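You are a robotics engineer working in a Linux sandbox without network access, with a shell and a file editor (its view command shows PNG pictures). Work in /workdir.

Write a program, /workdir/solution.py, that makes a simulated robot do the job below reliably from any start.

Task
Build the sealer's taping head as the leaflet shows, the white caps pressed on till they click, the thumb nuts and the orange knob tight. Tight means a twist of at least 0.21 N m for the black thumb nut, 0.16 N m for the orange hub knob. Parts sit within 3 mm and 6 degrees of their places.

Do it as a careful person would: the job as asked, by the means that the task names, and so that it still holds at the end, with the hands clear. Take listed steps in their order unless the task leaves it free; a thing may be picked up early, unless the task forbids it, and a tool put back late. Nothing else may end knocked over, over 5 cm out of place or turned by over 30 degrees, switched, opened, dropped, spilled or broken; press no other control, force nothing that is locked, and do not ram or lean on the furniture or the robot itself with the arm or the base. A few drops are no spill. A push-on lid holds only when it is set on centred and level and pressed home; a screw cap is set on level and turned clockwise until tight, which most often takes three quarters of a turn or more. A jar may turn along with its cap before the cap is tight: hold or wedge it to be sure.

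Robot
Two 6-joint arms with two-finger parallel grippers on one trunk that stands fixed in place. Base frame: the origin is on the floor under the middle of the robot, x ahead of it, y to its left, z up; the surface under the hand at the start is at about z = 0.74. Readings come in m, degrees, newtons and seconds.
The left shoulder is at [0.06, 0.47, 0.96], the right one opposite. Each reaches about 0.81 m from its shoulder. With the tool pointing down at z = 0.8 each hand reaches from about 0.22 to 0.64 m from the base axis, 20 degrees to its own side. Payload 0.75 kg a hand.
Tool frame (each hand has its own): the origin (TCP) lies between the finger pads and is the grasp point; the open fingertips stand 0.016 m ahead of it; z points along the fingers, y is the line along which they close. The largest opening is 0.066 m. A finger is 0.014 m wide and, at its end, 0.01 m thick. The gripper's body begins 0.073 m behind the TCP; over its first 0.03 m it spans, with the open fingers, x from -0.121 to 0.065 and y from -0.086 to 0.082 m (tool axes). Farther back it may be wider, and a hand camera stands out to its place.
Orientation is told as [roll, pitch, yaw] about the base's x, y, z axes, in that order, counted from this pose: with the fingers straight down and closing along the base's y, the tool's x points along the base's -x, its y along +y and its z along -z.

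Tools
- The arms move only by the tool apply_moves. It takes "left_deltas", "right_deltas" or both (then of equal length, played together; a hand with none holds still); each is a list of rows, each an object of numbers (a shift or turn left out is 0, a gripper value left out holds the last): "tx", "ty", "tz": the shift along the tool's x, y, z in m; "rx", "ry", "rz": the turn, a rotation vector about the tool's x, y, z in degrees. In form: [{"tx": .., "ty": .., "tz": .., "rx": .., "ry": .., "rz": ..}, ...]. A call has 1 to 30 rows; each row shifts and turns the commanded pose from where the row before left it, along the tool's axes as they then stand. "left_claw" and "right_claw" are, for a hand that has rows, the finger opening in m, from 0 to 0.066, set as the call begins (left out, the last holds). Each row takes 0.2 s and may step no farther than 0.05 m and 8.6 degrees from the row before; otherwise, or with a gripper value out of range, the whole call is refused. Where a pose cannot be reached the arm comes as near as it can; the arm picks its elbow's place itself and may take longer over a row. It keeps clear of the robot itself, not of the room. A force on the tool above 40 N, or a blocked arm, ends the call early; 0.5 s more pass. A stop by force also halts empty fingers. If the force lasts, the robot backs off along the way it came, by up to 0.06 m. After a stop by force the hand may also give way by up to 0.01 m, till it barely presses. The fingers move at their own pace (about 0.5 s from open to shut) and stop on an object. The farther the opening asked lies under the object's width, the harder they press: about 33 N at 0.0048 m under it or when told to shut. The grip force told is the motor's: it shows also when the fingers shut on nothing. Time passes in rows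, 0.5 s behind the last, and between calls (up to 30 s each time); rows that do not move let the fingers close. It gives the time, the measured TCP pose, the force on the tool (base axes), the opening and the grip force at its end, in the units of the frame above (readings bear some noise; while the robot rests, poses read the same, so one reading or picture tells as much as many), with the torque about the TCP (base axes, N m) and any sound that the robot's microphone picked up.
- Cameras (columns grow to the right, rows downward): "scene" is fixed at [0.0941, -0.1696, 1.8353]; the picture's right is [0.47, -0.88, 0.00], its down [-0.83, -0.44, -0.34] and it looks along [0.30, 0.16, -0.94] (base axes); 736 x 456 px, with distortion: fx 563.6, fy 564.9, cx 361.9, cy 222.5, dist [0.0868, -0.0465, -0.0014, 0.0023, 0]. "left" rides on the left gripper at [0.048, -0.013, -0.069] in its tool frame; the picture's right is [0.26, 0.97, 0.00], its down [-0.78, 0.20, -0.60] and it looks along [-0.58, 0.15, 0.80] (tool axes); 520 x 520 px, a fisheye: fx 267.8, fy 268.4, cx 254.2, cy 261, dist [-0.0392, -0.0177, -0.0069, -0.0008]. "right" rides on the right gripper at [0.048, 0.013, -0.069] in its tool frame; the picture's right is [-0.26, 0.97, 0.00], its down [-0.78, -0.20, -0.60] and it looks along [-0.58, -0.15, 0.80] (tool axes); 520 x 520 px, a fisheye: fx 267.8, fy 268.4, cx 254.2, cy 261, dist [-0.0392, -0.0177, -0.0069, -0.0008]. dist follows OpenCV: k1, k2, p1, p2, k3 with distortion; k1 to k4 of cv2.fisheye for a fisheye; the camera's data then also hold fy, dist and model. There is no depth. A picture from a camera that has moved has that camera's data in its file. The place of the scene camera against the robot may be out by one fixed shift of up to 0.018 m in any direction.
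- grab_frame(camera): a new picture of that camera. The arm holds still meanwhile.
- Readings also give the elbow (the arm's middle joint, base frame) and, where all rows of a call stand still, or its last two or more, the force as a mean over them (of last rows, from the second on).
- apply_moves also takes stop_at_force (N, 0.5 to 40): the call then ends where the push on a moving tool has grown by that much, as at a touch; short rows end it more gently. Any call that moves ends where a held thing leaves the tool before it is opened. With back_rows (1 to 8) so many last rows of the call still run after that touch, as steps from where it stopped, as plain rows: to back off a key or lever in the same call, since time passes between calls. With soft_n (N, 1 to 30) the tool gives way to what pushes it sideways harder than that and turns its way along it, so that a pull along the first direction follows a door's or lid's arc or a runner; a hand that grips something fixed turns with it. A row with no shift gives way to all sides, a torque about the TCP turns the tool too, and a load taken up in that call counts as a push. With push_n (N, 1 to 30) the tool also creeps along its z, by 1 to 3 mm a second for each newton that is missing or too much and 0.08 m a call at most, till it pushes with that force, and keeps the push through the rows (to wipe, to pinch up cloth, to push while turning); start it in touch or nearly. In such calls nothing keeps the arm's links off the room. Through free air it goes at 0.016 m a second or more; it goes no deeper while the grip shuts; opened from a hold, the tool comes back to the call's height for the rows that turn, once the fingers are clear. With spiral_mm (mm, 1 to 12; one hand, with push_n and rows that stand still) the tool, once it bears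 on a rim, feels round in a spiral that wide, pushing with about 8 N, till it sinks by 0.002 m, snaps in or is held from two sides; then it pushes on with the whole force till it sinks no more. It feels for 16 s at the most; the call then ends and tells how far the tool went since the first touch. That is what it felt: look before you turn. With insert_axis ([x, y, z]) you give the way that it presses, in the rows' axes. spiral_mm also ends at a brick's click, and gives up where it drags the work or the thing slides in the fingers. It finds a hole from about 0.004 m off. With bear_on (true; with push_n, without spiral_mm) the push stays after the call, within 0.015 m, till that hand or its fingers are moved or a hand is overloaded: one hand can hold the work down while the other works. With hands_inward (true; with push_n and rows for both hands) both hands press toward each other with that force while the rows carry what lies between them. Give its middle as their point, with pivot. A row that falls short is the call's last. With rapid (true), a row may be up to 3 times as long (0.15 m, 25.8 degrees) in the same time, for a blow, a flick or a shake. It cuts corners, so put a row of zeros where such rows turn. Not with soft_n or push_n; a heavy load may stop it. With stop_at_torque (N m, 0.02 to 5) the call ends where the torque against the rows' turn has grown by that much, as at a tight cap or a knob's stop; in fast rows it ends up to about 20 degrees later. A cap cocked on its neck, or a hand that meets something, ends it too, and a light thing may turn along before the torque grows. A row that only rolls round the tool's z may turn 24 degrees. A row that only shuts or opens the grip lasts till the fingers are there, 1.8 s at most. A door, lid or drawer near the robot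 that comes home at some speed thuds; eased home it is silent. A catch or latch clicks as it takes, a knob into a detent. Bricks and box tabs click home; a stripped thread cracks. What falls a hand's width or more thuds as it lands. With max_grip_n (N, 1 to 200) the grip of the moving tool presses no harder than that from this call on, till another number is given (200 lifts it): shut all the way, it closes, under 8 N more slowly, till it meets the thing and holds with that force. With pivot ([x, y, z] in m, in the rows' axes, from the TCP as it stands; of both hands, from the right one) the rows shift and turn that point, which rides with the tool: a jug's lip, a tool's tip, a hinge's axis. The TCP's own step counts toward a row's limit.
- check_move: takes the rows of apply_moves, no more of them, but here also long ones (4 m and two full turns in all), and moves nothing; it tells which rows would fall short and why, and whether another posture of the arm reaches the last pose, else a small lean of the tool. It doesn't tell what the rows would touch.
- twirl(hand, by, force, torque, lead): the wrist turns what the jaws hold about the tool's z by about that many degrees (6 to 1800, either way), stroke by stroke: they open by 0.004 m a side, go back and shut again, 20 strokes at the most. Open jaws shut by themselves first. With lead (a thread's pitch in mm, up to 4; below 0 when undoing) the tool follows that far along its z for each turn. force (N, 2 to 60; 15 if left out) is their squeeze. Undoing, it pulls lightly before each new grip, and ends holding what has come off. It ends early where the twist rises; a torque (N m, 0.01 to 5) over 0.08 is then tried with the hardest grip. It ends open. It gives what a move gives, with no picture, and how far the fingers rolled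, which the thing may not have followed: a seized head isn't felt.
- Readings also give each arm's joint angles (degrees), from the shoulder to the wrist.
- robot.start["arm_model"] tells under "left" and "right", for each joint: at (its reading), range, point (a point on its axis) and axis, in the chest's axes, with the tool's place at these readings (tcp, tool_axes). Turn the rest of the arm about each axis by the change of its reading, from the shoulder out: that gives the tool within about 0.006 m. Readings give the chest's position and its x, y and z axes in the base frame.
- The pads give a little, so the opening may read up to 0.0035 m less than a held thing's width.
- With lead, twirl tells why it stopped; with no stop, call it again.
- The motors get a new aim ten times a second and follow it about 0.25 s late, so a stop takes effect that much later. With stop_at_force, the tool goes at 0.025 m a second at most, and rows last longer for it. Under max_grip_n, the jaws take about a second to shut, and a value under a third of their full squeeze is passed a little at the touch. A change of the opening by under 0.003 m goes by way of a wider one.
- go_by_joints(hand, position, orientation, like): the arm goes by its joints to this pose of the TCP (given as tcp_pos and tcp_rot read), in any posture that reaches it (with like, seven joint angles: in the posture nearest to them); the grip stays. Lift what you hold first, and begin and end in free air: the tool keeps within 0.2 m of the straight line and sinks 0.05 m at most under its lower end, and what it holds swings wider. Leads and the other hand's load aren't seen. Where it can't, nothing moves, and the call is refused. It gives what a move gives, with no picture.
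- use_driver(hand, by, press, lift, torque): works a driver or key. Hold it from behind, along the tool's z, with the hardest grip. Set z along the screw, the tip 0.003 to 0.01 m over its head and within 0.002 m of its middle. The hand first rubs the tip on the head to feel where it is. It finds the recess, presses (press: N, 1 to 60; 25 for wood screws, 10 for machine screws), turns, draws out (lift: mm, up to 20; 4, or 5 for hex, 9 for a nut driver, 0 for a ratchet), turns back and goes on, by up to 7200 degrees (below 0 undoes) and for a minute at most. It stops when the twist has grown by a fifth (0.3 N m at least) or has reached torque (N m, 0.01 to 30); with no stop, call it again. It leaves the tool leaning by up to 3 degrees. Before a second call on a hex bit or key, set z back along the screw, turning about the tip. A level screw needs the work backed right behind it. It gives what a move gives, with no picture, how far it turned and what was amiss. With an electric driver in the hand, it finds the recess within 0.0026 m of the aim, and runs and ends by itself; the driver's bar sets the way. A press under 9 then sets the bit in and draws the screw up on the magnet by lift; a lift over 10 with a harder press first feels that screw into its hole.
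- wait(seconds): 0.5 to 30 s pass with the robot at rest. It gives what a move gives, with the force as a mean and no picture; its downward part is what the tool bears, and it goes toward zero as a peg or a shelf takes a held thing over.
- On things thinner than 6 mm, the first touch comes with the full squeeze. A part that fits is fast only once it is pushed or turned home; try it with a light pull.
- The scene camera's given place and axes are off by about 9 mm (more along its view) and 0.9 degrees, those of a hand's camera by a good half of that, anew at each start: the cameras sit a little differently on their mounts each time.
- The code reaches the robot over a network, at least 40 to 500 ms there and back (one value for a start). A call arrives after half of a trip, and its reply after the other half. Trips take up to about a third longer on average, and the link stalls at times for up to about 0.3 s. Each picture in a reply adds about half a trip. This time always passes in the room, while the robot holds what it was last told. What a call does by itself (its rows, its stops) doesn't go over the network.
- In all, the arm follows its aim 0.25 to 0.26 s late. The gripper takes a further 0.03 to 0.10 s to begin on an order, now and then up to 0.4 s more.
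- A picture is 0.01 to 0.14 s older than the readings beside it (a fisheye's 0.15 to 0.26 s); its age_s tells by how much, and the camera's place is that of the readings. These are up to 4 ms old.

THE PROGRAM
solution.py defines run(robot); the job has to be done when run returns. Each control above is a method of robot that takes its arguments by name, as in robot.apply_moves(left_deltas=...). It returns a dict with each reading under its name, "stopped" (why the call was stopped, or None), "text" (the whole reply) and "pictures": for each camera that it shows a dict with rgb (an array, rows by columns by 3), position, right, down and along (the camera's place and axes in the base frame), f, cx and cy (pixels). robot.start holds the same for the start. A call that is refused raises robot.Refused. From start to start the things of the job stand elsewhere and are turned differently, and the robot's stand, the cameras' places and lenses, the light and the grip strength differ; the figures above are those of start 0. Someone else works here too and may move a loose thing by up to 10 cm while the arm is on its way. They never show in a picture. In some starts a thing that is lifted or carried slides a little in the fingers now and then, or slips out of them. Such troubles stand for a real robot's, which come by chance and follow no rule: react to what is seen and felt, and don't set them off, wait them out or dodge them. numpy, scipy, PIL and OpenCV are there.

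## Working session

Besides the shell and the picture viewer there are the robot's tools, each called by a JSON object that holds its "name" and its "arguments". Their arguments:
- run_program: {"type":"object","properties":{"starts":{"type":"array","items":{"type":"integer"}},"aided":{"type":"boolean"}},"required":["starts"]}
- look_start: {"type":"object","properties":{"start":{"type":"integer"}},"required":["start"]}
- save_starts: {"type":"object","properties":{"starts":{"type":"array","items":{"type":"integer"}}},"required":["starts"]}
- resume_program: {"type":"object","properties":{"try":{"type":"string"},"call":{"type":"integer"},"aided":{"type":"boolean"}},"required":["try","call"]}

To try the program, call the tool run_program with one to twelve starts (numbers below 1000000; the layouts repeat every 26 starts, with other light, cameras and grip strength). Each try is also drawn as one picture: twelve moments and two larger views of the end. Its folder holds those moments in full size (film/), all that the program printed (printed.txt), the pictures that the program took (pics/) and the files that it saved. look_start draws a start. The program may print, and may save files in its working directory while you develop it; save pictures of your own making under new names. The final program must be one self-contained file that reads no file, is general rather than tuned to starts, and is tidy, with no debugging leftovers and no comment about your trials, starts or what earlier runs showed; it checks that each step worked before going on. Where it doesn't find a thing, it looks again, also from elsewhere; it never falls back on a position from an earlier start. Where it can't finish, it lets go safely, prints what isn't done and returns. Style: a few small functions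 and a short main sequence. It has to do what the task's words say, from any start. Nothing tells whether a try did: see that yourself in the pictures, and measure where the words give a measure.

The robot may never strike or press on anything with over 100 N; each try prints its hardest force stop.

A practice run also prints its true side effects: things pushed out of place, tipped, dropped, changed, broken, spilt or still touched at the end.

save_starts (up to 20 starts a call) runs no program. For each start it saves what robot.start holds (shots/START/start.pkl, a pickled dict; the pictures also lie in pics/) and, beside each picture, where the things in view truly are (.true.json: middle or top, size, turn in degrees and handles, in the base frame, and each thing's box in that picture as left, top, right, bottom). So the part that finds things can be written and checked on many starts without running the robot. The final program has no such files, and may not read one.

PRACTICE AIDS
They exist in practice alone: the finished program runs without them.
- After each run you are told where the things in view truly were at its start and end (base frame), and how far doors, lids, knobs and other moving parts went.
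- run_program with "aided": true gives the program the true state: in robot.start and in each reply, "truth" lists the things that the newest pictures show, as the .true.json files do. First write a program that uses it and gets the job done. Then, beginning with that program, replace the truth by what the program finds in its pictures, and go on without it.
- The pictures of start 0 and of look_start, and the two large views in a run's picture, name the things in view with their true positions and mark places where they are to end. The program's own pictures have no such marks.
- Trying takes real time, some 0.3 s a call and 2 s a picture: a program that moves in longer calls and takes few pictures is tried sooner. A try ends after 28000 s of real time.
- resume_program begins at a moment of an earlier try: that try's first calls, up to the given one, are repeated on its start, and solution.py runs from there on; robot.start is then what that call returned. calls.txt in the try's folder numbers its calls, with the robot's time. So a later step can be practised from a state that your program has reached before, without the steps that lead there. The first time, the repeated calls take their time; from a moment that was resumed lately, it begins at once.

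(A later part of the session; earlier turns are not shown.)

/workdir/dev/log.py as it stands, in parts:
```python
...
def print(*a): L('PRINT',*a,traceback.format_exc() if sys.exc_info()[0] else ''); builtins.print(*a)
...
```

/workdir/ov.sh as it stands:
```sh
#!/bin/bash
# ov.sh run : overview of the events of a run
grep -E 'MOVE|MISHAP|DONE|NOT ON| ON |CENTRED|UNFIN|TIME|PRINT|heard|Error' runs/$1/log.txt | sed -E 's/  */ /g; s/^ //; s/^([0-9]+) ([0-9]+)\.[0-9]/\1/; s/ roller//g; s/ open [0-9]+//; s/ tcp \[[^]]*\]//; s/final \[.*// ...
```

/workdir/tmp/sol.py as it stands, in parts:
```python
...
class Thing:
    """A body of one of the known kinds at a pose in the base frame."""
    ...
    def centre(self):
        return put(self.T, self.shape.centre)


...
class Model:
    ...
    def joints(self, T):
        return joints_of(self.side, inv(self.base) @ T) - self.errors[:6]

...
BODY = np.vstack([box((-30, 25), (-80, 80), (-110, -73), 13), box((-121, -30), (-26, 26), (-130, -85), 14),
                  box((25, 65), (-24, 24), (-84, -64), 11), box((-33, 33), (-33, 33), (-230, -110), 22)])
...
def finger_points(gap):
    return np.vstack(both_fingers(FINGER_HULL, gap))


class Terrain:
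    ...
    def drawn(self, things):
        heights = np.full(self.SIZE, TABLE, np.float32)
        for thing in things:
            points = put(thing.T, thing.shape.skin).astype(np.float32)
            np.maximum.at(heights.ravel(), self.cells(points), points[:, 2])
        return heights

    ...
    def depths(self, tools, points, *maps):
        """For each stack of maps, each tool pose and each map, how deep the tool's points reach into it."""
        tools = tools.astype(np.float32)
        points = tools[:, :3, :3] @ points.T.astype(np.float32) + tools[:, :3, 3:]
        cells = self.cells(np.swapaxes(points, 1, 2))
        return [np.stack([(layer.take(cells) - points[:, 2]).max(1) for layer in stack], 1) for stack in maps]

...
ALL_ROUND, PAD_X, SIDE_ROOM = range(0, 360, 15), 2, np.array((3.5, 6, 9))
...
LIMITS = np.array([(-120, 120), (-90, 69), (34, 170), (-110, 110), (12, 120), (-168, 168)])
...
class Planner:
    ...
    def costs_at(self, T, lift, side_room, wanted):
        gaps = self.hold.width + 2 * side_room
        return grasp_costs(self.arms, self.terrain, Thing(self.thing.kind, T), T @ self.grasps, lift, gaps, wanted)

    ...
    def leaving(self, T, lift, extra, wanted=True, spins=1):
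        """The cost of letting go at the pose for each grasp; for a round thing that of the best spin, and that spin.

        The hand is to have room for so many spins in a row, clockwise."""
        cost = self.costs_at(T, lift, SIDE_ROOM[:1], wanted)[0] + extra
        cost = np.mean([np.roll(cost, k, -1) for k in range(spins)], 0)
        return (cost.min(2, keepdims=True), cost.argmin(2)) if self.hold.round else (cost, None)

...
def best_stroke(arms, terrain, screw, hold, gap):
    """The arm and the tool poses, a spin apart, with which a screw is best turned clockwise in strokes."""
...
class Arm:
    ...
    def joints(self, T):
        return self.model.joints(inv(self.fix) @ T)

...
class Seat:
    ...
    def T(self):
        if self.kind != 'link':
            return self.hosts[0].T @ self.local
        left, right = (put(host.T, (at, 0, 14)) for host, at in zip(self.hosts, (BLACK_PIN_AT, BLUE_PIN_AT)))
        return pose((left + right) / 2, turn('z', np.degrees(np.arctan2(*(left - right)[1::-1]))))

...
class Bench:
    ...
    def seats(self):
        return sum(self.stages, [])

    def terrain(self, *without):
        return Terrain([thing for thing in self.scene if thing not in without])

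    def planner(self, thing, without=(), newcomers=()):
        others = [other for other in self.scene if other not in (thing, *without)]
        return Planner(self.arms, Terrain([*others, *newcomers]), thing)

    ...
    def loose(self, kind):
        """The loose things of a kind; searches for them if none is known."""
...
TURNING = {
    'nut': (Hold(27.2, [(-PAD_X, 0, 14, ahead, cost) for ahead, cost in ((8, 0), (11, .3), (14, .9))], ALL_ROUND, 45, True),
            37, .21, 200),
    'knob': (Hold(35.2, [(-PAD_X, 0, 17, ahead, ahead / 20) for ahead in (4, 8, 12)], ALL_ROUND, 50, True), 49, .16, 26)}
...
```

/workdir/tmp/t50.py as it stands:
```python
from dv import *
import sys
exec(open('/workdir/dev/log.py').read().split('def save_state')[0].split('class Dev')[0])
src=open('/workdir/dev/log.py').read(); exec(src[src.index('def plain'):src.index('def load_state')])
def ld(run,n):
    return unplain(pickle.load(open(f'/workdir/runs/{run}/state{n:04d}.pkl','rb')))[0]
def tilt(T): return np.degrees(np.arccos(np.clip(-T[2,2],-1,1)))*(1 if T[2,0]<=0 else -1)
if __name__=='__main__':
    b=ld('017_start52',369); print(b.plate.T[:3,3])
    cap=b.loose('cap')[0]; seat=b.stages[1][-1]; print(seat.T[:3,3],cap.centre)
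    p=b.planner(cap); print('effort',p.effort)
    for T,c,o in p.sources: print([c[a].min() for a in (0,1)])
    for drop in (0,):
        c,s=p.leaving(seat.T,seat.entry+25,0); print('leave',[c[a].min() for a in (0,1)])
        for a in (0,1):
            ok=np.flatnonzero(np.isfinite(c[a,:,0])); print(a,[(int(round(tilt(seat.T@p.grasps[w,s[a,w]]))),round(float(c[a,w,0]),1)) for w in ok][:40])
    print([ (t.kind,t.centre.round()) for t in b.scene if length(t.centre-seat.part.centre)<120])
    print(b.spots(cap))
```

```bash
cd /workdir/tmp; cat ps.py; cat t61.py; cat dv.py; cat ed1.py | head -30; cat ../src/a_base.py | sed -n 1,193p
```

```text
"""ps.py layouts... : offline planner simulation"""
from dv import *
from t30 import FA,tilt,ang
import t30
LAY=pickle.load(open('/workdir/tmp/layouts.pkl','rb'))
def bench_of(s):
    S=[]
    for k,T,l in LAY[s][0]: S.append(Thing(k,T)); S[-1].level=l
    b=t30.fake(S); b.on_table=LAY[s][1]; return b
def simulate(b,stop=None,quiet=3.0):
    o=''; moves=0
    for k,seat in enumerate(b.seats):
        if k==stop: return seat
        cleared=[]; p=' | '+seat.kind; t0=time.time(); worst=0
        for n in range(9):
            try: m=next_move(b,seat,cleared)
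            except Unfinished: p+=' NONE'; worst=99; break
            t=m.thing
            if not np.isfinite(m.cost): p+=ang(t)+' FAIL'; worst=99; break
            p+=' %s%s%s%.1f[%.0f>%.0f]'%('' if t.kind==seat.kind else '<'+t.kind+'>',ang(t),m.arm.side[0],m.cost,tilt(m.source@m.grasp),tilt(m.target@m.grasp)); worst=max(worst,m.cost,9*(n>0)); moves+=1
            t.T=m.target
            if m.final: break
            if m.opening==0: p+="DRAG"
            t.T=resting(t.kind,t.centre[:2],levelled(t.T))
        else: p+=' LOOP'
        b.forget(t); b.scene.append(seat.part); seat.done=True
        try:
            if seat.kind in SCREWS:
                arm,tools=best_stroke(b.arms,b.terrain(seat.part),seat.part,*TURNING[seat.kind][:2]); p+=' {%s %d t%.0f}'%(arm.side[0],15*len(tools)-15,tilt(tools[0])); worst=max(worst,9*(len(tools)<5))
            if seat.kind=='cap':
                arm,tool=best_pose(b.arms,b.terrain(seat.part),seat.part,touching(put(seat.T,(0,0,21)),25),0)
            if any(seat is st[-1] for st in b.stages):
                for sw in b.stages[0]:
                    hold=PINCHING['cap' if b.stages[1][-1].done else 'axle']; arm,tool=best_pose(b.arms,b.terrain(),Thing(sw.kind,sw.T),sw.T@grasps_of(hold)[0],hold.width+24)
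        except (Mishap,Unfinished) as e: p+=' {FAIL %s}'%e; worst=99
        if time.time()-t0>15: p+=' %.0fs'%(time.time()-t0)
        if worst>quiet: o+=p
    return '%d moves'%moves+o
if __name__=='__main__':
  for s in map(int,sys.argv[1:]):
    b=bench_of(s); t0=time.time(); o=simulate(b)
    print(s,b.plate.T[:2,3].round(),'%.0fs'%(time.time()-t0),o.replace(' roller',''),flush=True)
from ps import *
def draw(b,extra=(),name='m0.png',spots=()):
    H=b.terrain().heights; im=np.clip((H-TABLE)*3+60*(H>TABLE+.1),0,255).astype(np.uint8); im=cv2.applyColorMap(im,cv2.COLORMAP_JET)
    ot=cv2.resize(b.on_table,None,fx=Volume.CELL/2,fy=Volume.CELL/2,interpolation=0)
    x0,y0=((np.array(Volume.LOW[:2])-Terrain.LOW)/2).astype(int)
    M=np.zeros(H.shape,bool); xs=min(ot.shape[0],H.shape[0]-x0); ys=min(ot.shape[1],H.shape[1]-y0); M[x0:x0+xs,y0:y0+ys]=ot[:xs,:ys]
    im[~M]=0
    for s in spots: cv2.circle(im,(int((s[1]-Terrain.LOW[1])/2),int((s[0]-Terrain.LOW[0])/2)),2,(255,255,255),-1)
    for sh in SHOULDER.values():
        for r in (560,680): cv2.circle(im,(int((sh[1]-Terrain.LOW[1])/2),int((sh[0]-Terrain.LOW[0])/2)),r//2,(150,150,150),1)
    im=im[60:400,100:800][::-1,::-1]; im=cv2.resize(im,None,fx=1.6,fy=1.6,interpolation=0)
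    return im
if __name__=='__main__':
  ims=[]
  for s in (3,15):
    b=bench_of(s); seat=simulate(b,stop=2)
    t=[t for t in b.scene if t.kind=='link'][0]
    pl=b.planner(t); sp=b.spots(t); onward=pl.leaving(seat.T,seat.entry+25,0)[0]; al=[]
    for yaw in YAWS[:6]:
        for spot in sp(yaw):
            al.append(spot)
            T=resting('link',spot,yaw); c=pl.taking(T)[0]
            if np.isfinite(c.min((1,2))).all(): print(s,round(yaw_of(T)),spot,c.min((1,2)).round(1),(c+onward).min(),(c+pl.sources[0][1]).min())
    ims.append(draw(b,spots=al))
  cv2.imwrite('m0.png',np.vstack(ims))
from sol import *
from geo import log,start,sheet,truth
from zoom import crop
import pickle,sys,time
np.set_printoptions(precision=2,suppress=True,linewidth=200)
R0=np.diag([-1.,1,-1])
from models0 import NAMES
def tcp(st,h): return pose(1000*np.array(st[h+'_tcp_pos']),turn('xyz',st[h+'_tcp_rot'])@R0)
_m={}
def mounts(s,h):
    if (s,h) not in _m:
        st=start(s); v=View(st['pictures'][h]); told=inv(tcp(st,h))@v.T; _m[s,h]=told,true_mount(v,told,66)
    return _m[s,h]
def mkview(l,s):
    h=l['cam']; told,m=mounts(s,h); v=View(l['pic']); v.read=v.T@inv(told); v.T=v.read@m; v.mount=m; v.hand=h; v.q=l['st'][h+'_joint angles']
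    blank_hand(v,v.read,l['st'][h+'_finger_gap']*1000); return v
def overlay(v,things,scene,k=1.5,dim=True):
    im=(255*(np.clip(v.rgb,0,255)/255.)**.8*(np.where(v.clear,1,.6)[...,None] if dim else 1)).astype(np.uint8); im=cv2.resize(im,None,fx=k,fy=k,interpolation=cv2.INTER_CUBIC)
    for t in things:
        f=trace(v,*visible_edges(v,t,scene),2)
        if not len(f.points): continue
        w=match(f,np.zeros(len(f.points)),2)[1]
        for u,wi in zip(v.pixels(f.points),w): cv2.circle(im,tuple(np.rint(((u+.5)*k-.5)*16).astype(int)),9,(0,255,255) if wi>.25 else (255,0,255),-1,cv2.LINE_AA,4)
    return im[::-1,::-1]
def truth_things(s,SH):
    out=[]
    for t in truth(s%26):
        n=NAMES[t['name']].replace('_',' ')
        if t['tilt']>1: continue
        sh=SH[n]; P=sh.rims[:,:3]; c=(P.min(0)+P.max(0))/2
        if n in('hub','knob'): c[:2]=0
        R=turn('z',t['yaw']+(90 if n=='cover' else 0)); p=1000*np.array(t['centre'])-R@c; p[2]=1000*t['foot_top_z'][0]
        th=Thing(n,pose(p,R)); th.shape=sh; out.append(th)
    return out
def coarse_cam(v,things,scene,sig=(10,10,10,2,2,2),rng=np.random.default_rng(0)):
    E=[]
    for t in things:
        p,n,c,o=visible_edges(v,t,scene); k=np.flatnonzero(o&~np.isin(c,('steel','hole','bush','core','grey')))
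        k=k[np.linspace(0,len(k)-1,min(len(k),int(8+t.shape.radius/4))).astype(int)]; E.append((p[k],n[k],c[k]))
    p,n,c=map(np.concatenate,zip(*E)); x=np.zeros(6); C=np.diag(np.square(sig)).astype(float); e=v.eye.copy()
    if len(p)<10: return
    for dl in (6,5,4,3,2):
        X=rng.multivariate_normal(x,C,2000); R=spin(X[:,3:]); sc=-.1*((X/sig)**2).sum(1)
        for side in(-1,1):
            code=v.at(v.code,v.pixels((p+side*dl*n-e)@R.transpose(0,2,1)+e+X[:,None,:3]))
            for col in set(c): sc-=side*COLOURS[col][code[:,c==col]].sum(1)
        B=X[np.argsort(-sc)[:40]]; x=B.mean(0); C=np.cov(B.T)*1.5+np.diag([.3]*3+[.005]*3)
    v.T=inv(pose(e+x[:3],spin(x[3:]))@pose(-e))@v.T
def survey(s):
    d=pickle.load(open(f'/workdir/runs/009_start{s}/survey.pkl','rb'))
    for l in d['log']:
        if l['kind']=='pic': l['pic']['rgb']=cv2.imdecode(l['pic']['rgb'],1)
    return d['log']
def calibrated(s,order=(3,4,12,13,14,2,5)):
    import os
    V=[mkview(l,s) for l in survey(s) if l['kind']=='pic']; f=f'/workdir/tmp/cal{s}.pkl'
    for v in V: v.q=joints_of(v.hand,v.read)
    if os.path.exists(f): plT,M=pickle.load(open(f,'rb')); plate=Thing('plate',plT)
    else:
        M={h:Model(h,mounts(s,h)[1]) for h in('left','right')}; plate=None
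        for o,h in((0,'left'),(16,'right')):
            m=M[h]
            for k in order:
                v=V[o+k]
                if not m.sightings: p=first_sight_of_plate(v); plate=plate or p
                else: v.T=m.tool(v.q)@m.mount; p=plate
                if plate_in_view(v,p)<.3: continue
                info=fit_camera(v,[p],[],(10,10,10,2,2,2),20); c,n=support([p],[v],[])
                if c>.35: m.add_sighting(v.q,inv(p.T)@v.T,info); calibrate([x for x in M.values() if x.sightings],plate,False)
        pickle.dump((plate.T,M),open(f,'wb'))
    for v in V: v.T=M[v.hand].tool(v.q)@M[v.hand].mount
    return V,plate,M
def plate_in_view(v,p): return v.at(v.clear,v.pixels(put(p.T,p.shape.rims[::5,:3]))).mean()
def orth(V,x0,x1,y0,y1,z,res=1.,q=None):
    P=grid(np.arange(x1,x0,-res),np.arange(y1,y0,-res),[z])[:,:,0]; A=[]
    for v in V:
        u=v.pixels(P); im=cv2.remap(v.rgb,u.astype(np.float32),None,cv2.INTER_LINEAR); d=length(P-v.eye); ok=(v.at(v.clear,u)>0)&(d<1.6*(v.eye[2]-z))
        im[~ok]=np.nan; A.append(im)
    import warnings; warnings.simplefilter('ignore')
    return np.nan_to_num(np.nanmedian(A,0)).clip(0,255).astype(np.uint8)
def tri(obs,z=None):
    f=lambda p: np.concatenate([v.pixels(np.array([p[0],p[1],z or p[2]]))-u for v,u in obs]+[[p[2]*1e-6]])
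    r=least_squares(f,(600.,10,800),diff_step=1e-3); return r.x,abs(r.fun).max()
def scene_of(s): return [Thing(*x) for x in pickle.load(open(f'/workdir/tmp/scene{s}.pkl','rb'))]
def zoomed(v,t,scene=None,w=None,size=240,gamma=.7):
    u=v.pixels(t.centre); w=w or 2.8*t.shape.radius*268/length(t.centre-v.eye); k=size/w
    im=crop((255*(v.rgb.clip(0,255)/255)**gamma).astype(np.uint8),u[0],u[1],w,k); im=cv2.resize(im,(size,size))
    if scene is not None:
        f=trace(v,*visible_edges(v,t,scene),2)
        if len(f.points):
            for p,wi in zip(v.pixels(f.points),match(f,np.zeros(len(f.points)),2)[1]): cv2.circle(im,tuple(np.rint(((p-u+w/2)*k+(k-1)/2)*16).astype(int)),14,(0,255,255) if wi>.25 else (255,0,255),-1,cv2.LINE_AA,4)
    return im[::-1,::-1]
import re
def sub(f,a,b,n=1):
    p='/workdir/src/'+f; s=open(p).read(); assert s.count(a)>=1,(f,a); assert n!=1 or s.count(a)==1,(f,a,s.count(a)); open(p,'w').write(s.replace(a,b))
def between(f,a,b,new):
    p='/workdir/src/'+f; s=open(p).read(); i=s.index(a); j=s.index(b,i); open(p,'w').write(s[:i]+new+s[j:])
"""Builds the sealer's taping head. Lengths are in mm and angles in degrees throughout."""
from collections import namedtuple
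from contextlib import suppress
from itertools import islice, product

import cv2
import numpy as np
from numpy.linalg import inv
from scipy.optimize import least_squares
from scipy.spatial.transform import Rotation

cv2.setNumThreads(1)


class Mishap(Exception):
    """A step went wrong and has to be done over."""


class Unfinished(Exception):
    """The job cannot be carried on."""


# ---------------------------------------------------------------- poses

def pose(xyz=(0, 0, 0), rot=np.eye(3)):
    T = np.eye(4)
    T[:3, :3], T[:3, 3] = rot, xyz
    return T


def turn(axes, degrees):
    return Rotation.from_euler(axes, degrees, degrees=True).as_matrix()


def spin(vector):
    return Rotation.from_rotvec(vector, degrees=True).as_matrix()


def spin_of(rot):
    return Rotation.from_matrix(rot).as_rotvec(degrees=True)


def put(T, points):
    return np.asarray(points) @ T[:3, :3].T + T[:3, 3]


def length(v):
    return np.sqrt(np.square(v).sum(-1))


def unit(v):
    return v / np.maximum(length(v), 1e-9)[..., None]


def ramp(x, zero, one):
    return np.clip((x - zero) / (one - zero), 0, 1)


def grid(*ranges):
    return np.stack(np.meshgrid(*ranges, indexing='ij'), -1).astype(np.float32)


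# ---------------------------------------------------------------- shapes

# An upright prism: the rectangle of half sizes hx, hy around (x, y), grown by the radius r.
Solid = namedtuple('Solid', 'colour r z0 z1 x y hx hy yaw', defaults=(0, 0, 0, 0, 0))
FLUSH = ('hole', 'bush', 'core')
CORNERS = np.array([(1, 1), (-1, 1), (-1, -1), (1, -1), (1, 1)])


def outline(solid, step):
    """Points round a prism's cross-section and their outward normals, in the prism's own axes."""
    corners, points, normals = CORNERS * (solid.hx, solid.hy), [], []
    for k in range(4):
        n = int(round(np.pi / 2 * solid.r / step))
        angle = (k + (np.arange(n) + .5) / max(n, 1)) * np.pi / 2
        normals.append(np.c_[np.cos(angle), np.sin(angle)])
        points.append(corners[k] + solid.r * normals[-1])
        n = int(length(corners[k + 1] - corners[k]) / step)
        along = (np.arange(n)[:, None] + .5) / max(n, 1)
        normals.append(np.tile(np.roll([(0, 1), (-1, 0), (0, -1), (1, 0)], -k, 0)[0], (n, 1)))
        points.append(corners[k] * (1 - along) + corners[k + 1] * along + solid.r * normals[-1])
    return np.vstack(points), np.vstack(normals)


def surface(solid, step=2):
    """Points all over a prism, in its own axes."""
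    ring = outline(solid, min(step, solid.r))[0]
    face = grid(*(np.arange(-half, half, step) for half in (solid.hx + solid.r, solid.hy + solid.r))).reshape(-1, 2)
    face = face[length(np.maximum(abs(face) - (solid.hx, solid.hy), 0)) < solid.r]
    levels = np.linspace(solid.z0, solid.z1, int((solid.z1 - solid.z0) / step) + 2)
    return np.vstack([np.c_[points, np.full(len(points), z)]
                      for points, heights in ((ring, levels), (face, levels[[0, -1]])) for z in heights])


class Shape:
    """A rigid body made of prisms, with sample points on its rims and along its rounded sides."""

    def __init__(self, *solids):
        self.solids = solids
        self.frames = np.array([pose((s.x, s.y, 0), turn('z', s.yaw)) for s in solids])
        self.sizes = np.array([(s.r, s.z0, s.z1, s.hx, s.hy) for s in solids], float)
        self.flush = np.array([s.colour in FLUSH for s in solids])
        self.colours = np.array([s.colour for s in solids])
        rims, sides = [], []
        for k, (s, frame) in enumerate(zip(solids, self.frames)):
            points, normals = outline(s, np.clip((s.r + max(s.hx, s.hy)) / 8, 1.2, 4))
            ones, rot = np.ones(len(points)), frame[:3, :3]
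            for z, up in ((s.z1, 1), (s.z0, -1)):
                rims.append(np.c_[put(frame, np.c_[points, z * ones]), normals @ rot.T[:2], up * ones, k * ones])
            for sx, sy in {tuple(c * np.sign((s.hx, s.hy))) for c in CORNERS} if not self.flush[k] else ():
                sides += [(*put(frame, (sx * s.hx, sy * s.hy, z)), *sx * rot[:2, 0], *sy * rot[:2, 1], way, k)
                          for z in np.arange(s.z0 + 1.5, s.z1 - 1, 2) for way in (-1, 1)]
        self.rims, self.sides = np.vstack(rims), np.array(sides).reshape(-1, 9)
        low, high = self.rims[:, :3].min(0), self.rims[:, :3].max(0)
        self.centre, self.radius = (low + high) / 2, length(high - low) / 2
        self.skin = np.vstack([put(frame, surface(s)) for s, frame in zip(solids, self.frames) if s.colour not in FLUSH])
        for s in solids:
            if s.colour == 'hole' and s.r > 10:
                self.skin = self.skin[length(self.skin[:, :2]) > s.r]

    def distance(self, points):
        """How far the points are from the body, below zero inside it."""
        least = np.inf
        for (r, z0, z1, hx, hy), frame in zip(self.sizes[~self.flush], self.frames[~self.flush]):
            local = put(inv(frame), points)
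            across = abs(local[..., :2]) - (hx, hy)
            across = length(np.maximum(across, 0)) + np.minimum(across.max(-1), 0) - r
            along = np.maximum(z0 - local[..., 2], local[..., 2] - z1)
            outside = np.hypot(np.maximum(across, 0), np.maximum(along, 0))
            least = np.minimum(least, outside + np.minimum(np.maximum(across, along), 0))
        return least

    def probes(self, rot):
        """For the body turned by rot: low points just inside its parts of the main colour, and points beside it."""
        points, side, up, owner = np.split(self.rims, (3, 6, 7), 1)
        owner = owner[:, 0].astype(int)
        main, depth = self.colours[owner] == self.colours[0], np.diff(self.sizes[owner, 1:3]) * up * (0, 0, 1)
        inside, outside = (np.vstack([(points + step * side - d)[main] for d in (unit(depth), depth / 3)]) for step in (-2, 5))
        outside = np.vstack([outside, (points - 3 * side + 6 * unit(depth))[main]])
        beside = abs(np.vstack([side[main], side[main], unit(depth)[main]]) @ rot[2]) < .75
        inside, outside = inside @ rot.T, outside[beside & (self.distance(outside) > 3)] @ rot.T
        if self.colours[0] == 'steel':
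            inside = inside[inside[:, 2] > inside[:, 2].max() - 4]
            outside = outside[(outside[:, 2] > outside[:, 2].max() - 4) | (rot[2, 2] < .9)]
        top = (points @ rot[2]).min() + 66
        return [np.random.default_rng(0).permutation(a[a[:, 2] < top])[:80] for a in (inside, outside)]

    def edges(self, eye):
        """The edge points that face the eye: place, outward normal, prism, and whether it is an outline."""
        points, side, up, owner = np.split(self.rims, (3, 6, 7), 1)
        owner, sight = owner[:, 0].astype(int), eye - points
        face, flank = sight[:, 2] * up[:, 0] > 0, ((sight * side).sum(1) > 0) & ~self.flush[owner]
        normals = unit(np.cross(sight, np.cross((0, 0, 1), side)))
        normals *= np.sign((normals * np.where(face[:, None], side, up * (0, 0, 1))).sum(1))[:, None]
        rims = [a[face | flank] for a in (points, normals, owner, face != flank)]
        centres, first, second, way, owner = np.split(self.sides, (3, 5, 7, 8), 1)
        owner, sight = owner[:, 0].astype(int), eye[:2] - centres[:, :2]
        radius = self.sizes[owner, 0]
        angle = np.arctan2(sight[:, 1], sight[:, 0]) + way[:, 0] * np.arccos(np.minimum(radius / length(sight), 1))
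        normals = np.c_[np.cos(angle), np.sin(angle), 0 * angle]
        keep = (radius < length(sight)) & ((normals[:, :2] * first).sum(1) >= 0) & ((normals[:, :2] * second).sum(1) >= 0)
        sides = [a[keep] for a in (centres + radius[:, None] * normals, normals, owner, keep)]
        return [np.concatenate(pair) for pair in zip(rims, sides)]

    def hides(self, eye, points, owner=-1):
        """Which of the points lie behind or inside the body, seen from the eye."""
        r, z0, z1, hx, hy = self.sizes.T[..., None]
        start = np.einsum('kji,kj->ki', self.frames[:, :3, :3], eye - self.frames[:, :3, 3])[:, None]
        way = (points - eye) @ self.frames[:, :3, :3]
        slab = (np.array([z0 + .3, z1 - .3]) - start[..., 2]) / (way[..., 2] + 1e-9)
        enter, leave = np.maximum(slab.min(0), 0), np.minimum(slab.max(0), 1)
        half, start, way = np.stack([hx, hy], -1), start[..., :2], way[..., :2]
        scaled = way / (half + r[..., None]) ** 2
        nearest = np.clip(-(start * scaled).sum(-1) / ((way * scaled).sum(-1) + 1e-9), enter, leave)
        inside = length(np.maximum(abs(start + nearest[..., None] * way) - half, 0)) < r - .3
        other = np.arange(len(r))[:, None] != owner
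        return ((enter < leave) & inside & other)[~self.flush].any(0)


class Thing:
    """A body of one of the known kinds at a pose in the base frame."""

    def __init__(self, kind, T):
        self.kind, self.T, self.loose, self.support, self.level = kind, T, kind not in FURNITURE, 0, False

    @property
    def shape(self):
        return SHAPES[self.kind]

    @property
    def centre(self):
        return put(self.T, self.shape.centre)
```

```bash
cd /workdir/tmp; cat > t74.py <<'E'
from t63 import *
from t50 import ld
b=ld('019_start88',1203); seat=b.seats[-1]; print(b.plate.T[:3,3],seat.T[:3,3],[(t.kind,t.centre.round(),round(t.T[2,2],2)) for t in b.scene if t.loose])
knob=b.loose('knob')[0]; pl=b.planner(knob); print('effort',pl.effort)
import sol
for lim in (34,32,30,28,26):
    LIMITS[2,0]=lim
    for spins in (4,3,1):
        c,s=pl.leaving(seat.T,seat.entry+25,0,spins=spins); print(lim,spins,[round(float(c[a].min()),1) for a in (0,1)],[round(tilt(seat.T@pl.grasps[c[a,:,0].argmin(),s[a,c[a,:,0].argmin()]])) for a in (0,1)],np.isfinite(c).sum())
    b.scene.append(seat.part)
    try: arm,tools=best_stroke(b.arms,b.terrain(seat.part),seat.part,*TURNING['knob'][:2]); print('  stroke',arm.side,len(tools),tilt(tools[0]),arm.model.joints(tools).round()[[0,-1]])
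    except Exception as e: print(e)
    b.scene.pop()
for arm in b.arms: print(arm.model.errors.round(1))
E
python3 t74.py; cd ..; W=110 ./ov.sh 019_start88 | tail -12
```

```text
[480.4   1.5 740. ] [615.4 -28.5 821.6] [('knob', array([ 416., -466.,  750.]), np.float64(1.0))]
effort 7.322346342106767e-05
34 4 [inf, inf] [-180, -180] 0
34 3 [inf, 1.5] [-180, 45] 4
34 1 [1.9, 0.8] [50, 40] 130
  stroke right 5 45.000000000000014 [[ 32.  64.  37.  36.  48. -62.]
 [ 46.  57.  50. -39.  35.  51.]]
32 4 [inf, inf] [-180, -180] 0
32 3 [inf, 1.4] [-180, 45] 5
32 1 [1.8, 0.8] [50, 40] 133
  stroke right 5 45.000000000000014 [[ 32.  65.  35.  35.  49. -61.]
 [ 46.  58.  48. -38.  35.  51.]]
30 4 [inf, inf] [-180, -180] 0
30 3 [inf, 1.4] [-180, 45] 5
30 1 [1.7, 0.8] [50, 40] 134
  stroke right 6 45.000000000000014 [[ 31.  63.  39.  36.  48. -62.]
 [ 49.  65.  33. -43.  53.  63.]]
28 4 [inf, inf] [-180, -180] 0
28 3 [inf, 1.3] [-180, 45] 5
28 1 [1.7, 0.8] [50, 40] 137
  stroke right 6 45.000000000000014 [[ 32.  64.  37.  36.  48. -62.]
 [ 49.  67.  31. -43.  53.  63.]]
26 4 [inf, inf] [-180, -180] 0
26 3 [inf, 1.1] [-180, 35] 6
26 1 [1.6, 0.8] [50, 35] 137
  stroke right 6 45.000000000000014 [[ 32.  65.  35.  35.  49. -61.]
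 [ 49.  68.  29. -43.  54.  62.]]
[-0.5 -0.1 -0.1  1.6 -1.1  1.8 -3.8 -1.5  0.4  0.1  0.2  0.   0.7  0.5  0.1  0.1  0.2 -0. ]
[-0.9 -0.4 -0.1  3.   2.9  0.3  9.5 -2.2  0.6  0.2  0.5  0.   0.6  0.1 -0.1  0.   0.3  0. ]
694 MOVE tube(367 -509 770 t0L s0.48) r c0 15>15  | 721 DONE tube
721 MOVE cover(541 405 774 t0L s0.65) l c0 20>20  | 752 DONE cover
752 MOVE nut(371 -87 748 t0L s0.57) r c3 15>15 via [352 0 740]
771 MOVE nut(351 1 748 t0L s0.45) l c0 15>15  | 797 ON nut | 891 DONE nut
891 MOVE nut(561 -392 758 t0L s0.59) r c0 0>0  | 933 ON nut | 1015 DONE nut
1015 MOVE nut(713 -166 748 t0L s0.64) r c5 40>40  | 1039 ON nut | 1130 DONE nut
1130 MOVE hub(610 -133 773 t0L s0.41) r c2 40>40  | 1155 DONE hub
1155 MOVE roll(635 190 764 t0L s0.53) l c6 -15>-15 via [360 144 740]
1175 MOVE roll(363 143 764 t0L s0.36) r c4 35>35  | 1203 DONE roll
1203 MOVE none knob(416 -466 750 t0L s0.42) | 1203 MISHAP the hands cannot get the knob to its place
1213 MOVE none knob(416 -466 751 t0L s0.37) | 1213 MISHAP the hands cannot get the knob to its place
1223 MOVE none knob(416 -466 751 t0L s0.26) | 1223 MISHAP the hands cannot get the knob to its place | 1419 PRINT Not finished: no knob was found. Not fitted: knob. Traceback (most recent call last):
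```

```bash
cd /workdir/tmp; cat > t75.py <<'E'
from t63 import *
from t50 import ld
b=ld('019_start88',1203); seat=b.seats[-1]
knob=b.loose('knob')[0]; pl=b.planner(knob); arm=b.arms[1]
tools=seat.T@pl.grasps; T=Thing('knob',seat.T)
c=pl.costs_at(seat.T,35,SIDE_ROOM[:1],True)[0][1]
itself=pl.terrain.drawn([T])
for w in range(len(tools)):
    tl=round(abs(tilt(tools[w,0])))
    if np.isfinite(c[w]).any() and w//79 in (0,2,3):
        ks=np.flatnonzero(np.isfinite(c[w])); ks=np.arange(ks[0]-2,ks[-1]+3)%24
        q=arm.model.joints(tools[w,ks])
        dB=np.maximum(*pl.terrain.depths(tools[w,ks],BODY,pl.terrain.for_body,[itself+3]))[:,0]
        dF,dI=pl.terrain.depths(tools[w,ks],finger_points(42.2),pl.terrain.for_fingers,[itself])
        print(w//79,w%79,tl,'c',c[w,ks].round(1),'q3',q[:,2].round(),'q2',q[:,1].round(),'B',dB.round(),'F',dF[:,0].round(),'I',dI[:,0].round())
E
python3 t75.py | sed 's/  */ /g; s/\. / /g'
```

```text
0 22 70 c [inf inf 3.7 inf inf] q3 [75 69 56 23 11.] q2 [54 56 63 79 84.] B [89 89 -1 3 -7.] F [-11 -11 -19 -19 -19.] I [-84 -84 -84 -84 -84.]
0 23 65 c [inf inf 2.7 inf inf] q3 [74 68 54 20 11.] q2 [53 55 62 79 82.] B [ 77 77 -11 -5 -19.] F [-17 -17 -21 -21 -21.] I [-83 -83 -83 -83 -83.]
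0 24 60 c [inf inf 2 inf inf] q3 [71 65 52 11 11.] q2 [52 55 61 81 81.] B [ 65 65 -20 -14 -31.] F [-22 -22 -20 -22 -20.] I [ -3 -83 -83 -83 -83.]
0 25 55 c [inf inf 1.8 inf inf] q3 [67 62 48 11 11.] q2 [52 55 61 80 80.] B [ 53 53 -31 -22 -43.] F [-23 -20 -20 -24 -20.] I [ 8 -82 -82 -82 -82.]
0 26 50 c [inf inf 1.8 inf inf] q3 [63 57 44 11 11.] q2 [53 56 62 78 78.] B [ 40 40 -38 -38 -56.] F [-23 -20 -20 -26 -20.] I [ 8 -82 -82 -82 -82.]
0 27 45 c [inf inf 2.1 inf inf] q3 [57 52 37 11 11.] q2 [54 57 64 77 77.] B [ 27 27 -45 -45 -69.] F [-23 -19 -19 -27 -19.] I [-82 -82 -82 -82 -82.]
0 28 40 c [inf inf 2.3 inf inf] q3 [11 11 42 50 50.] q2 [76 76 61 57 57.] B [19 11 -2 5 13.] F [-19 -19 -23 -28 -23.] I [ 7 -82 -82 12 -82.]
0 43 35 c [inf inf 1.4 inf inf] q3 [26 37 38 30 11.] q2 [67 62 61 65 75.] B [-33 -33 -33 -63 -63.] F [-24 -28 -24 -20 -23.] I [-82 18 -30 -82 -82.]
0 44 40 c [inf inf 1.5 inf 0.9 1.3 inf inf] q3 [11 11 40 48 48 42 22 11.] q2 [76 76 62 58 57 60 70 76.] B [-25 -25 -25 -25 -25 -40 -58 -58.] F [-20 -20 -23 -27 -23 -20 -20 -26.] I [-10 -82 -82 12 -10 -82 -82 -82.]
0 45 45 c [inf inf 1.2 inf 1.2 1.1 inf inf] q3 [11 29 48 55 56 50 35 11.] q2 [77 68 59 55 55 58 65 77.] B [-17 -17 -17 -17 -17 -31 -51 -51.] F [-20 -20 -23 -27 -23 -20 -20 -27.] I [ 8 -82 -82 17 -82 -82 -82 -82.]
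0 46 50 c [inf inf 1.6 inf 2.2 1.6 1.8 inf inf] q3 [11 37 54 61 62 56 42 11 11.] q2 [78 65 57 53 53 56 63 78 78.] B [ -9 8 -9 -9 -9 -21 -45 -45 -74.] F [-20 -20 -23 -26 -23 -20 -20 -24 -20.] I [ 8 -83 -83 5 -83 -83 -83 -83 -83.]
0 47 55 c [inf inf 2.6 inf inf 2 1.8 inf inf] q3 [11 43 59 66 67 61 47 11 11.] q2 [80 64 56 53 52 55 62 79 79.] B [ -0 18 -0 -0 -0 -12 -38 -37 -77.] F [-21 -21 -24 -24 -24 -21 -21 -24 -21.] I [-83 -83 -83 15 8 -83 -83 -83 -83.]
0 48 60 c [inf inf 3 2 inf inf] q3 [70 70 65 51 11 11.] q2 [52 52 55 61 81 81.] B [ 8 8 -2 -31 -28 -72.] F [-23 -23 -23 -21 -23 -21.] I [ 15 -83 -83 -83 -83 -83.]
0 49 65 c [inf inf 2.4 inf inf] q3 [73 67 54 18 11.] q2 [52 55 62 79 82.] B [ 16 7 -24 -14 -64.] F [-19 -19 -21 -21 -21.] I [-84 -84 -84 -84 -84.]
0 50 70 c [inf inf 3 inf inf] q3 [75 69 56 22 11.] q2 [53 56 62 78 83.] B [ 23 17 -10 -6 -56.] F [-13 -13 -19 -19 -19.] I [ -6 -84 -84 -84 -84.]
0 51 75 c [inf inf 4.2 inf inf] q3 [76 70 57 23 11.] q2 [55 57 64 80 85.] B [ 31 4 -1 3 -49.] F [ -6 -6 -18 -18 -18.] I [ 14 -85 -85 -85 -85.]
2 34 70 c [inf inf 3.7 inf inf] q3 [77 71 58 27 11.] q2 [52 55 62 76 84.] B [87 87 -3 1 -9.] F [-10 -13 -21 -21 -21.] I [ -6 -86 -86 -86 -86.]
2 35 65 c [inf inf 2.6 inf inf] q3 [76 70 56 25 11.] q2 [51 54 61 76 82.] B [ 75 75 -13 -8 -21.] F [-16 -20 -23 -23 -23.] I [-86 -86 -86 -86 -86.]
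2 36 60 c [inf inf 2 inf inf] q3 [73 67 54 19 11.] q2 [51 54 60 77 81.] B [ 62 62 -23 -17 -34.] F [-21 -23 -25 -24 -24.] I [-86 -86 -86 -86 -86.]
2 37 55 c [inf inf 1.7 inf inf] q3 [69 64 50 11 11.] q2 [51 54 60 79 79.] B [ 49 49 -33 -26 -46.] F [-23 -23 -27 -25 -25.] I [ 8 -86 -86 -86 -86.]
2 38 50 c [inf inf 1.6 inf inf] q3 [65 59 46 11 11.] q2 [51 54 61 78 78.] B [ 36 36 -42 -34 -60.] F [-24 -24 -27 -27 -27.] I [ 8 -86 -86 -86 -86.]
2 39 45 c [inf inf 1.8 inf inf] q3 [59 54 39 11 11.] q2 [53 56 63 77 77.] B [ 22 22 -49 -49 -73.] F [-24 -24 -31 -28 -31.] I [-86 -86 -86 -86 -86.]
2 40 40 c [inf inf 1.5 inf inf] q3 [11 21 44 52 52.] q2 [76 71 59 55 55.] B [ 6 6 -7 1 9.] F [-27 -24 -24 -28 -24.] I [ 7 -86 -86 10 14.]
2 56 40 c [inf inf 1.3 inf inf 1.1 inf inf] q3 [11 11 42 50 51 44 26 11.] q2 [76 75 60 56 56 59 68 75.] B [-30 -15 -30 -30 -30 -45 -62 -62.] F [-28 -25 -25 -32 -25 -25 -28 -29.] I [ 7 -87 -87 4 7 -87 -87 -87.]
2 57 45 c [inf inf 1.1 inf inf 1.1 2 inf inf] q3 [11 32 50 57 58 52 38 11 11.] q2 [77 66 57 54 53 56 63 76 77.] B [ -5 -5 -21 -21 -21 -28 -56 -56 -83.] F [-28 -24 -24 -31 -24 -24 -28 -28 -28.] I [-87 -87 -87 10 7 -87 -87 -87 -87.]
2 58 50 c [inf inf 1.3 inf inf 1.6 1.7 inf inf] q3 [11 40 56 63 64 58 44 11 11.] q2 [78 64 56 52 52 54 61 78 78.] B [ 5 5 -12 -12 -12 -19 -49 -49 -86.] F [-26 -24 -24 -26 -24 -24 -28 -26 -26.] I [-10 -86 -86 9 8 -86 -86 -86 -86.]
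2 59 55 c [inf inf 2.6 inf inf 2.7 1.7 inf inf] q3 [11 45 61 68 68 63 49 11 11.] q2 [79 63 55 51 51 54 60 79 79.] B [ 15 15 -4 -4 -4 -10 -42 -33 -81.] F [-25 -24 -25 -25 -25 -24 -28 -25 -25.] I [-86 -86 -86 13 -2 -86 -86 -86 -86.]
2 60 60 c [inf inf 3 2 inf inf] q3 [72 72 66 53 16 11.] q2 [51 51 54 60 78 80.] B [ 5 5 -0 -31 -25 -75.] F [-24 -23 -23 -26 -23 -23.] I [ 13 -86 -86 -86 -86 -86.]
2 61 65 c [inf inf 2.3 inf inf] q3 [75 69 56 24 11.] q2 [51 54 60 76 82.] B [ 13 5 -21 -16 -67.] F [-18 -22 -24 -22 -22.] I [-86 -86 -86 -86 -86.]
2 62 70 c [inf inf 3 inf inf] q3 [77 71 58 27 11.] q2 [52 55 61 76 83.] B [ 21 15 -12 -8 -58.] F [-13 -15 -22 -20 -22.] I [ 4 -87 -87 -87 -87.]
2 63 75 c [inf inf 4.1 inf inf] q3 [78 72 58 27 11.] q2 [54 56 63 78 85.] B [ 29 24 -2 1 -50.] F [ -7 -8 -20 -20 -20.] I [-87 -87 -87 -87 -87.]
3 40 70 c [inf inf 3.7 inf inf] q3 [77 72 58 27 11.] q2 [52 55 61 76 83.] B [ 85 85 -5 -1 -11.] F [-12 -15 -23 -23 -23.] I [ -8 -88 -88 -88 -88.]
3 41 65 c [inf inf 2.6 inf inf] q3 [76 70 56 25 11.] q2 [51 54 60 76 82.] B [ 73 73 -15 -10 -23.] F [-18 -22 -25 -25 -25.] I [-88 -88 -88 -88 -88.]
3 42 60 c [inf inf 2 inf inf] q3 [73 67 54 19 11.] q2 [51 53 60 77 81.] B [ 60 60 -25 -19 -36.] F [-23 -25 -27 -26 -26.] I [-88 -88 -88 -88 -88.]
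3 43 55 c [inf inf 1.7 inf inf] q3 [69 64 50 11 11.] q2 [51 53 60 79 79.] B [ 47 47 -35 -28 -48.] F [-25 -25 -29 -27 -27.] I [ 6 -88 -88 -88 -88.]
3 44 50 c [inf inf 1.6 inf inf] q3 [65 59 46 11 11.] q2 [51 54 61 78 78.] B [ 34 34 -44 -36 -62.] F [-26 -26 -29 -29 -29.] I [ 6 -88 -88 -88 -88.]
3 45 45 c [inf inf 1.8 inf inf] q3 [59 54 39 11 11.] q2 [53 55 63 77 77.] B [ 20 20 -51 -51 -75.] F [-26 -26 -33 -30 -33.] I [-88 -88 -88 -88 -88.]
3 46 40 c [inf inf 1.5 inf inf] q3 [11 20 44 52 52.] q2 [76 71 59 55 55.] B [ 4 4 -9 -1 7.] F [-29 -26 -26 -30 -26.] I [ 5 -88 -88 8 12.]
3 62 40 c [inf inf 1.3 inf inf 1.1 inf inf] q3 [11 11 42 50 50 44 26 11.] q2 [75 75 60 56 56 59 68 75.] B [-32 -17 -32 -32 -32 -47 -64 -64.] F [-30 -27 -27 -34 -27 -27 -30 -31.] I [ 5 -89 -89 2 5 -89 -89 -89.]
3 63 45 c [inf inf 1.1 inf inf 1.1 2 inf inf] q3 [11 32 50 57 58 52 37 11 11.] q2 [76 66 57 53 53 56 63 76 76.] B [ -7 -7 -23 -23 -23 -30 -58 -58 -85.] F [-30 -26 -26 -33 -26 -26 -30 -30 -30.] I [-89 -89 -89 8 5 -89 -89 -89 -89.]
3 64 50 c [inf inf 1.3 inf inf 1.6 1.6 inf inf] q3 [11 40 56 63 64 58 44 11 11.] q2 [78 64 55 52 52 54 61 78 78.] B [ 3 3 -14 -14 -14 -21 -51 -51 -88.] F [-28 -26 -26 -28 -26 -26 -30 -28 -28.] I [-12 -88 -88 7 6 -88 -88 -88 -88.]
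3 65 55 c [inf inf 1.9 inf inf 2 1.7 inf inf] q3 [11 45 61 68 68 63 49 11 11.] q2 [79 62 55 51 51 53 60 79 79.] B [ 13 13 -6 -6 -6 -12 -44 -35 -83.] F [-27 -26 -27 -27 -27 -26 -30 -27 -27.] I [-88 -88 -88 11 -4 -88 -88 -88 -88.]
3 66 60 c [inf inf 3 2 inf inf] q3 [72 72 67 53 17 11.] q2 [51 51 53 60 78 80.] B [ 3 3 -2 -33 -27 -77.] F [-26 -25 -25 -28 -25 -25.] I [ 11 -88 -88 -88 -88 -88.]
3 67 65 c [inf inf 2.3 inf inf] q3 [75 69 56 24 11.] q2 [51 54 60 76 82.] B [ 11 3 -23 -18 -69.] F [-20 -24 -26 -24 -24.] I [-88 -88 -88 -88 -88.]
3 68 70 c [inf inf 3 inf inf] q3 [77 71 58 27 11.] q2 [52 55 61 76 83.] B [ 19 13 -14 -10 -60.] F [-15 -17 -24 -22 -24.] I [ 2 -89 -89 -89 -89.]
3 69 75 c [inf inf 3.4 inf inf] q3 [78 72 59 28 11.] q2 [53 56 62 77 85.] B [ 27 22 -4 -1 -52.] F [ -9 -10 -22 -22 -22.] I [-89 -89 -89 -89 -89.]
```

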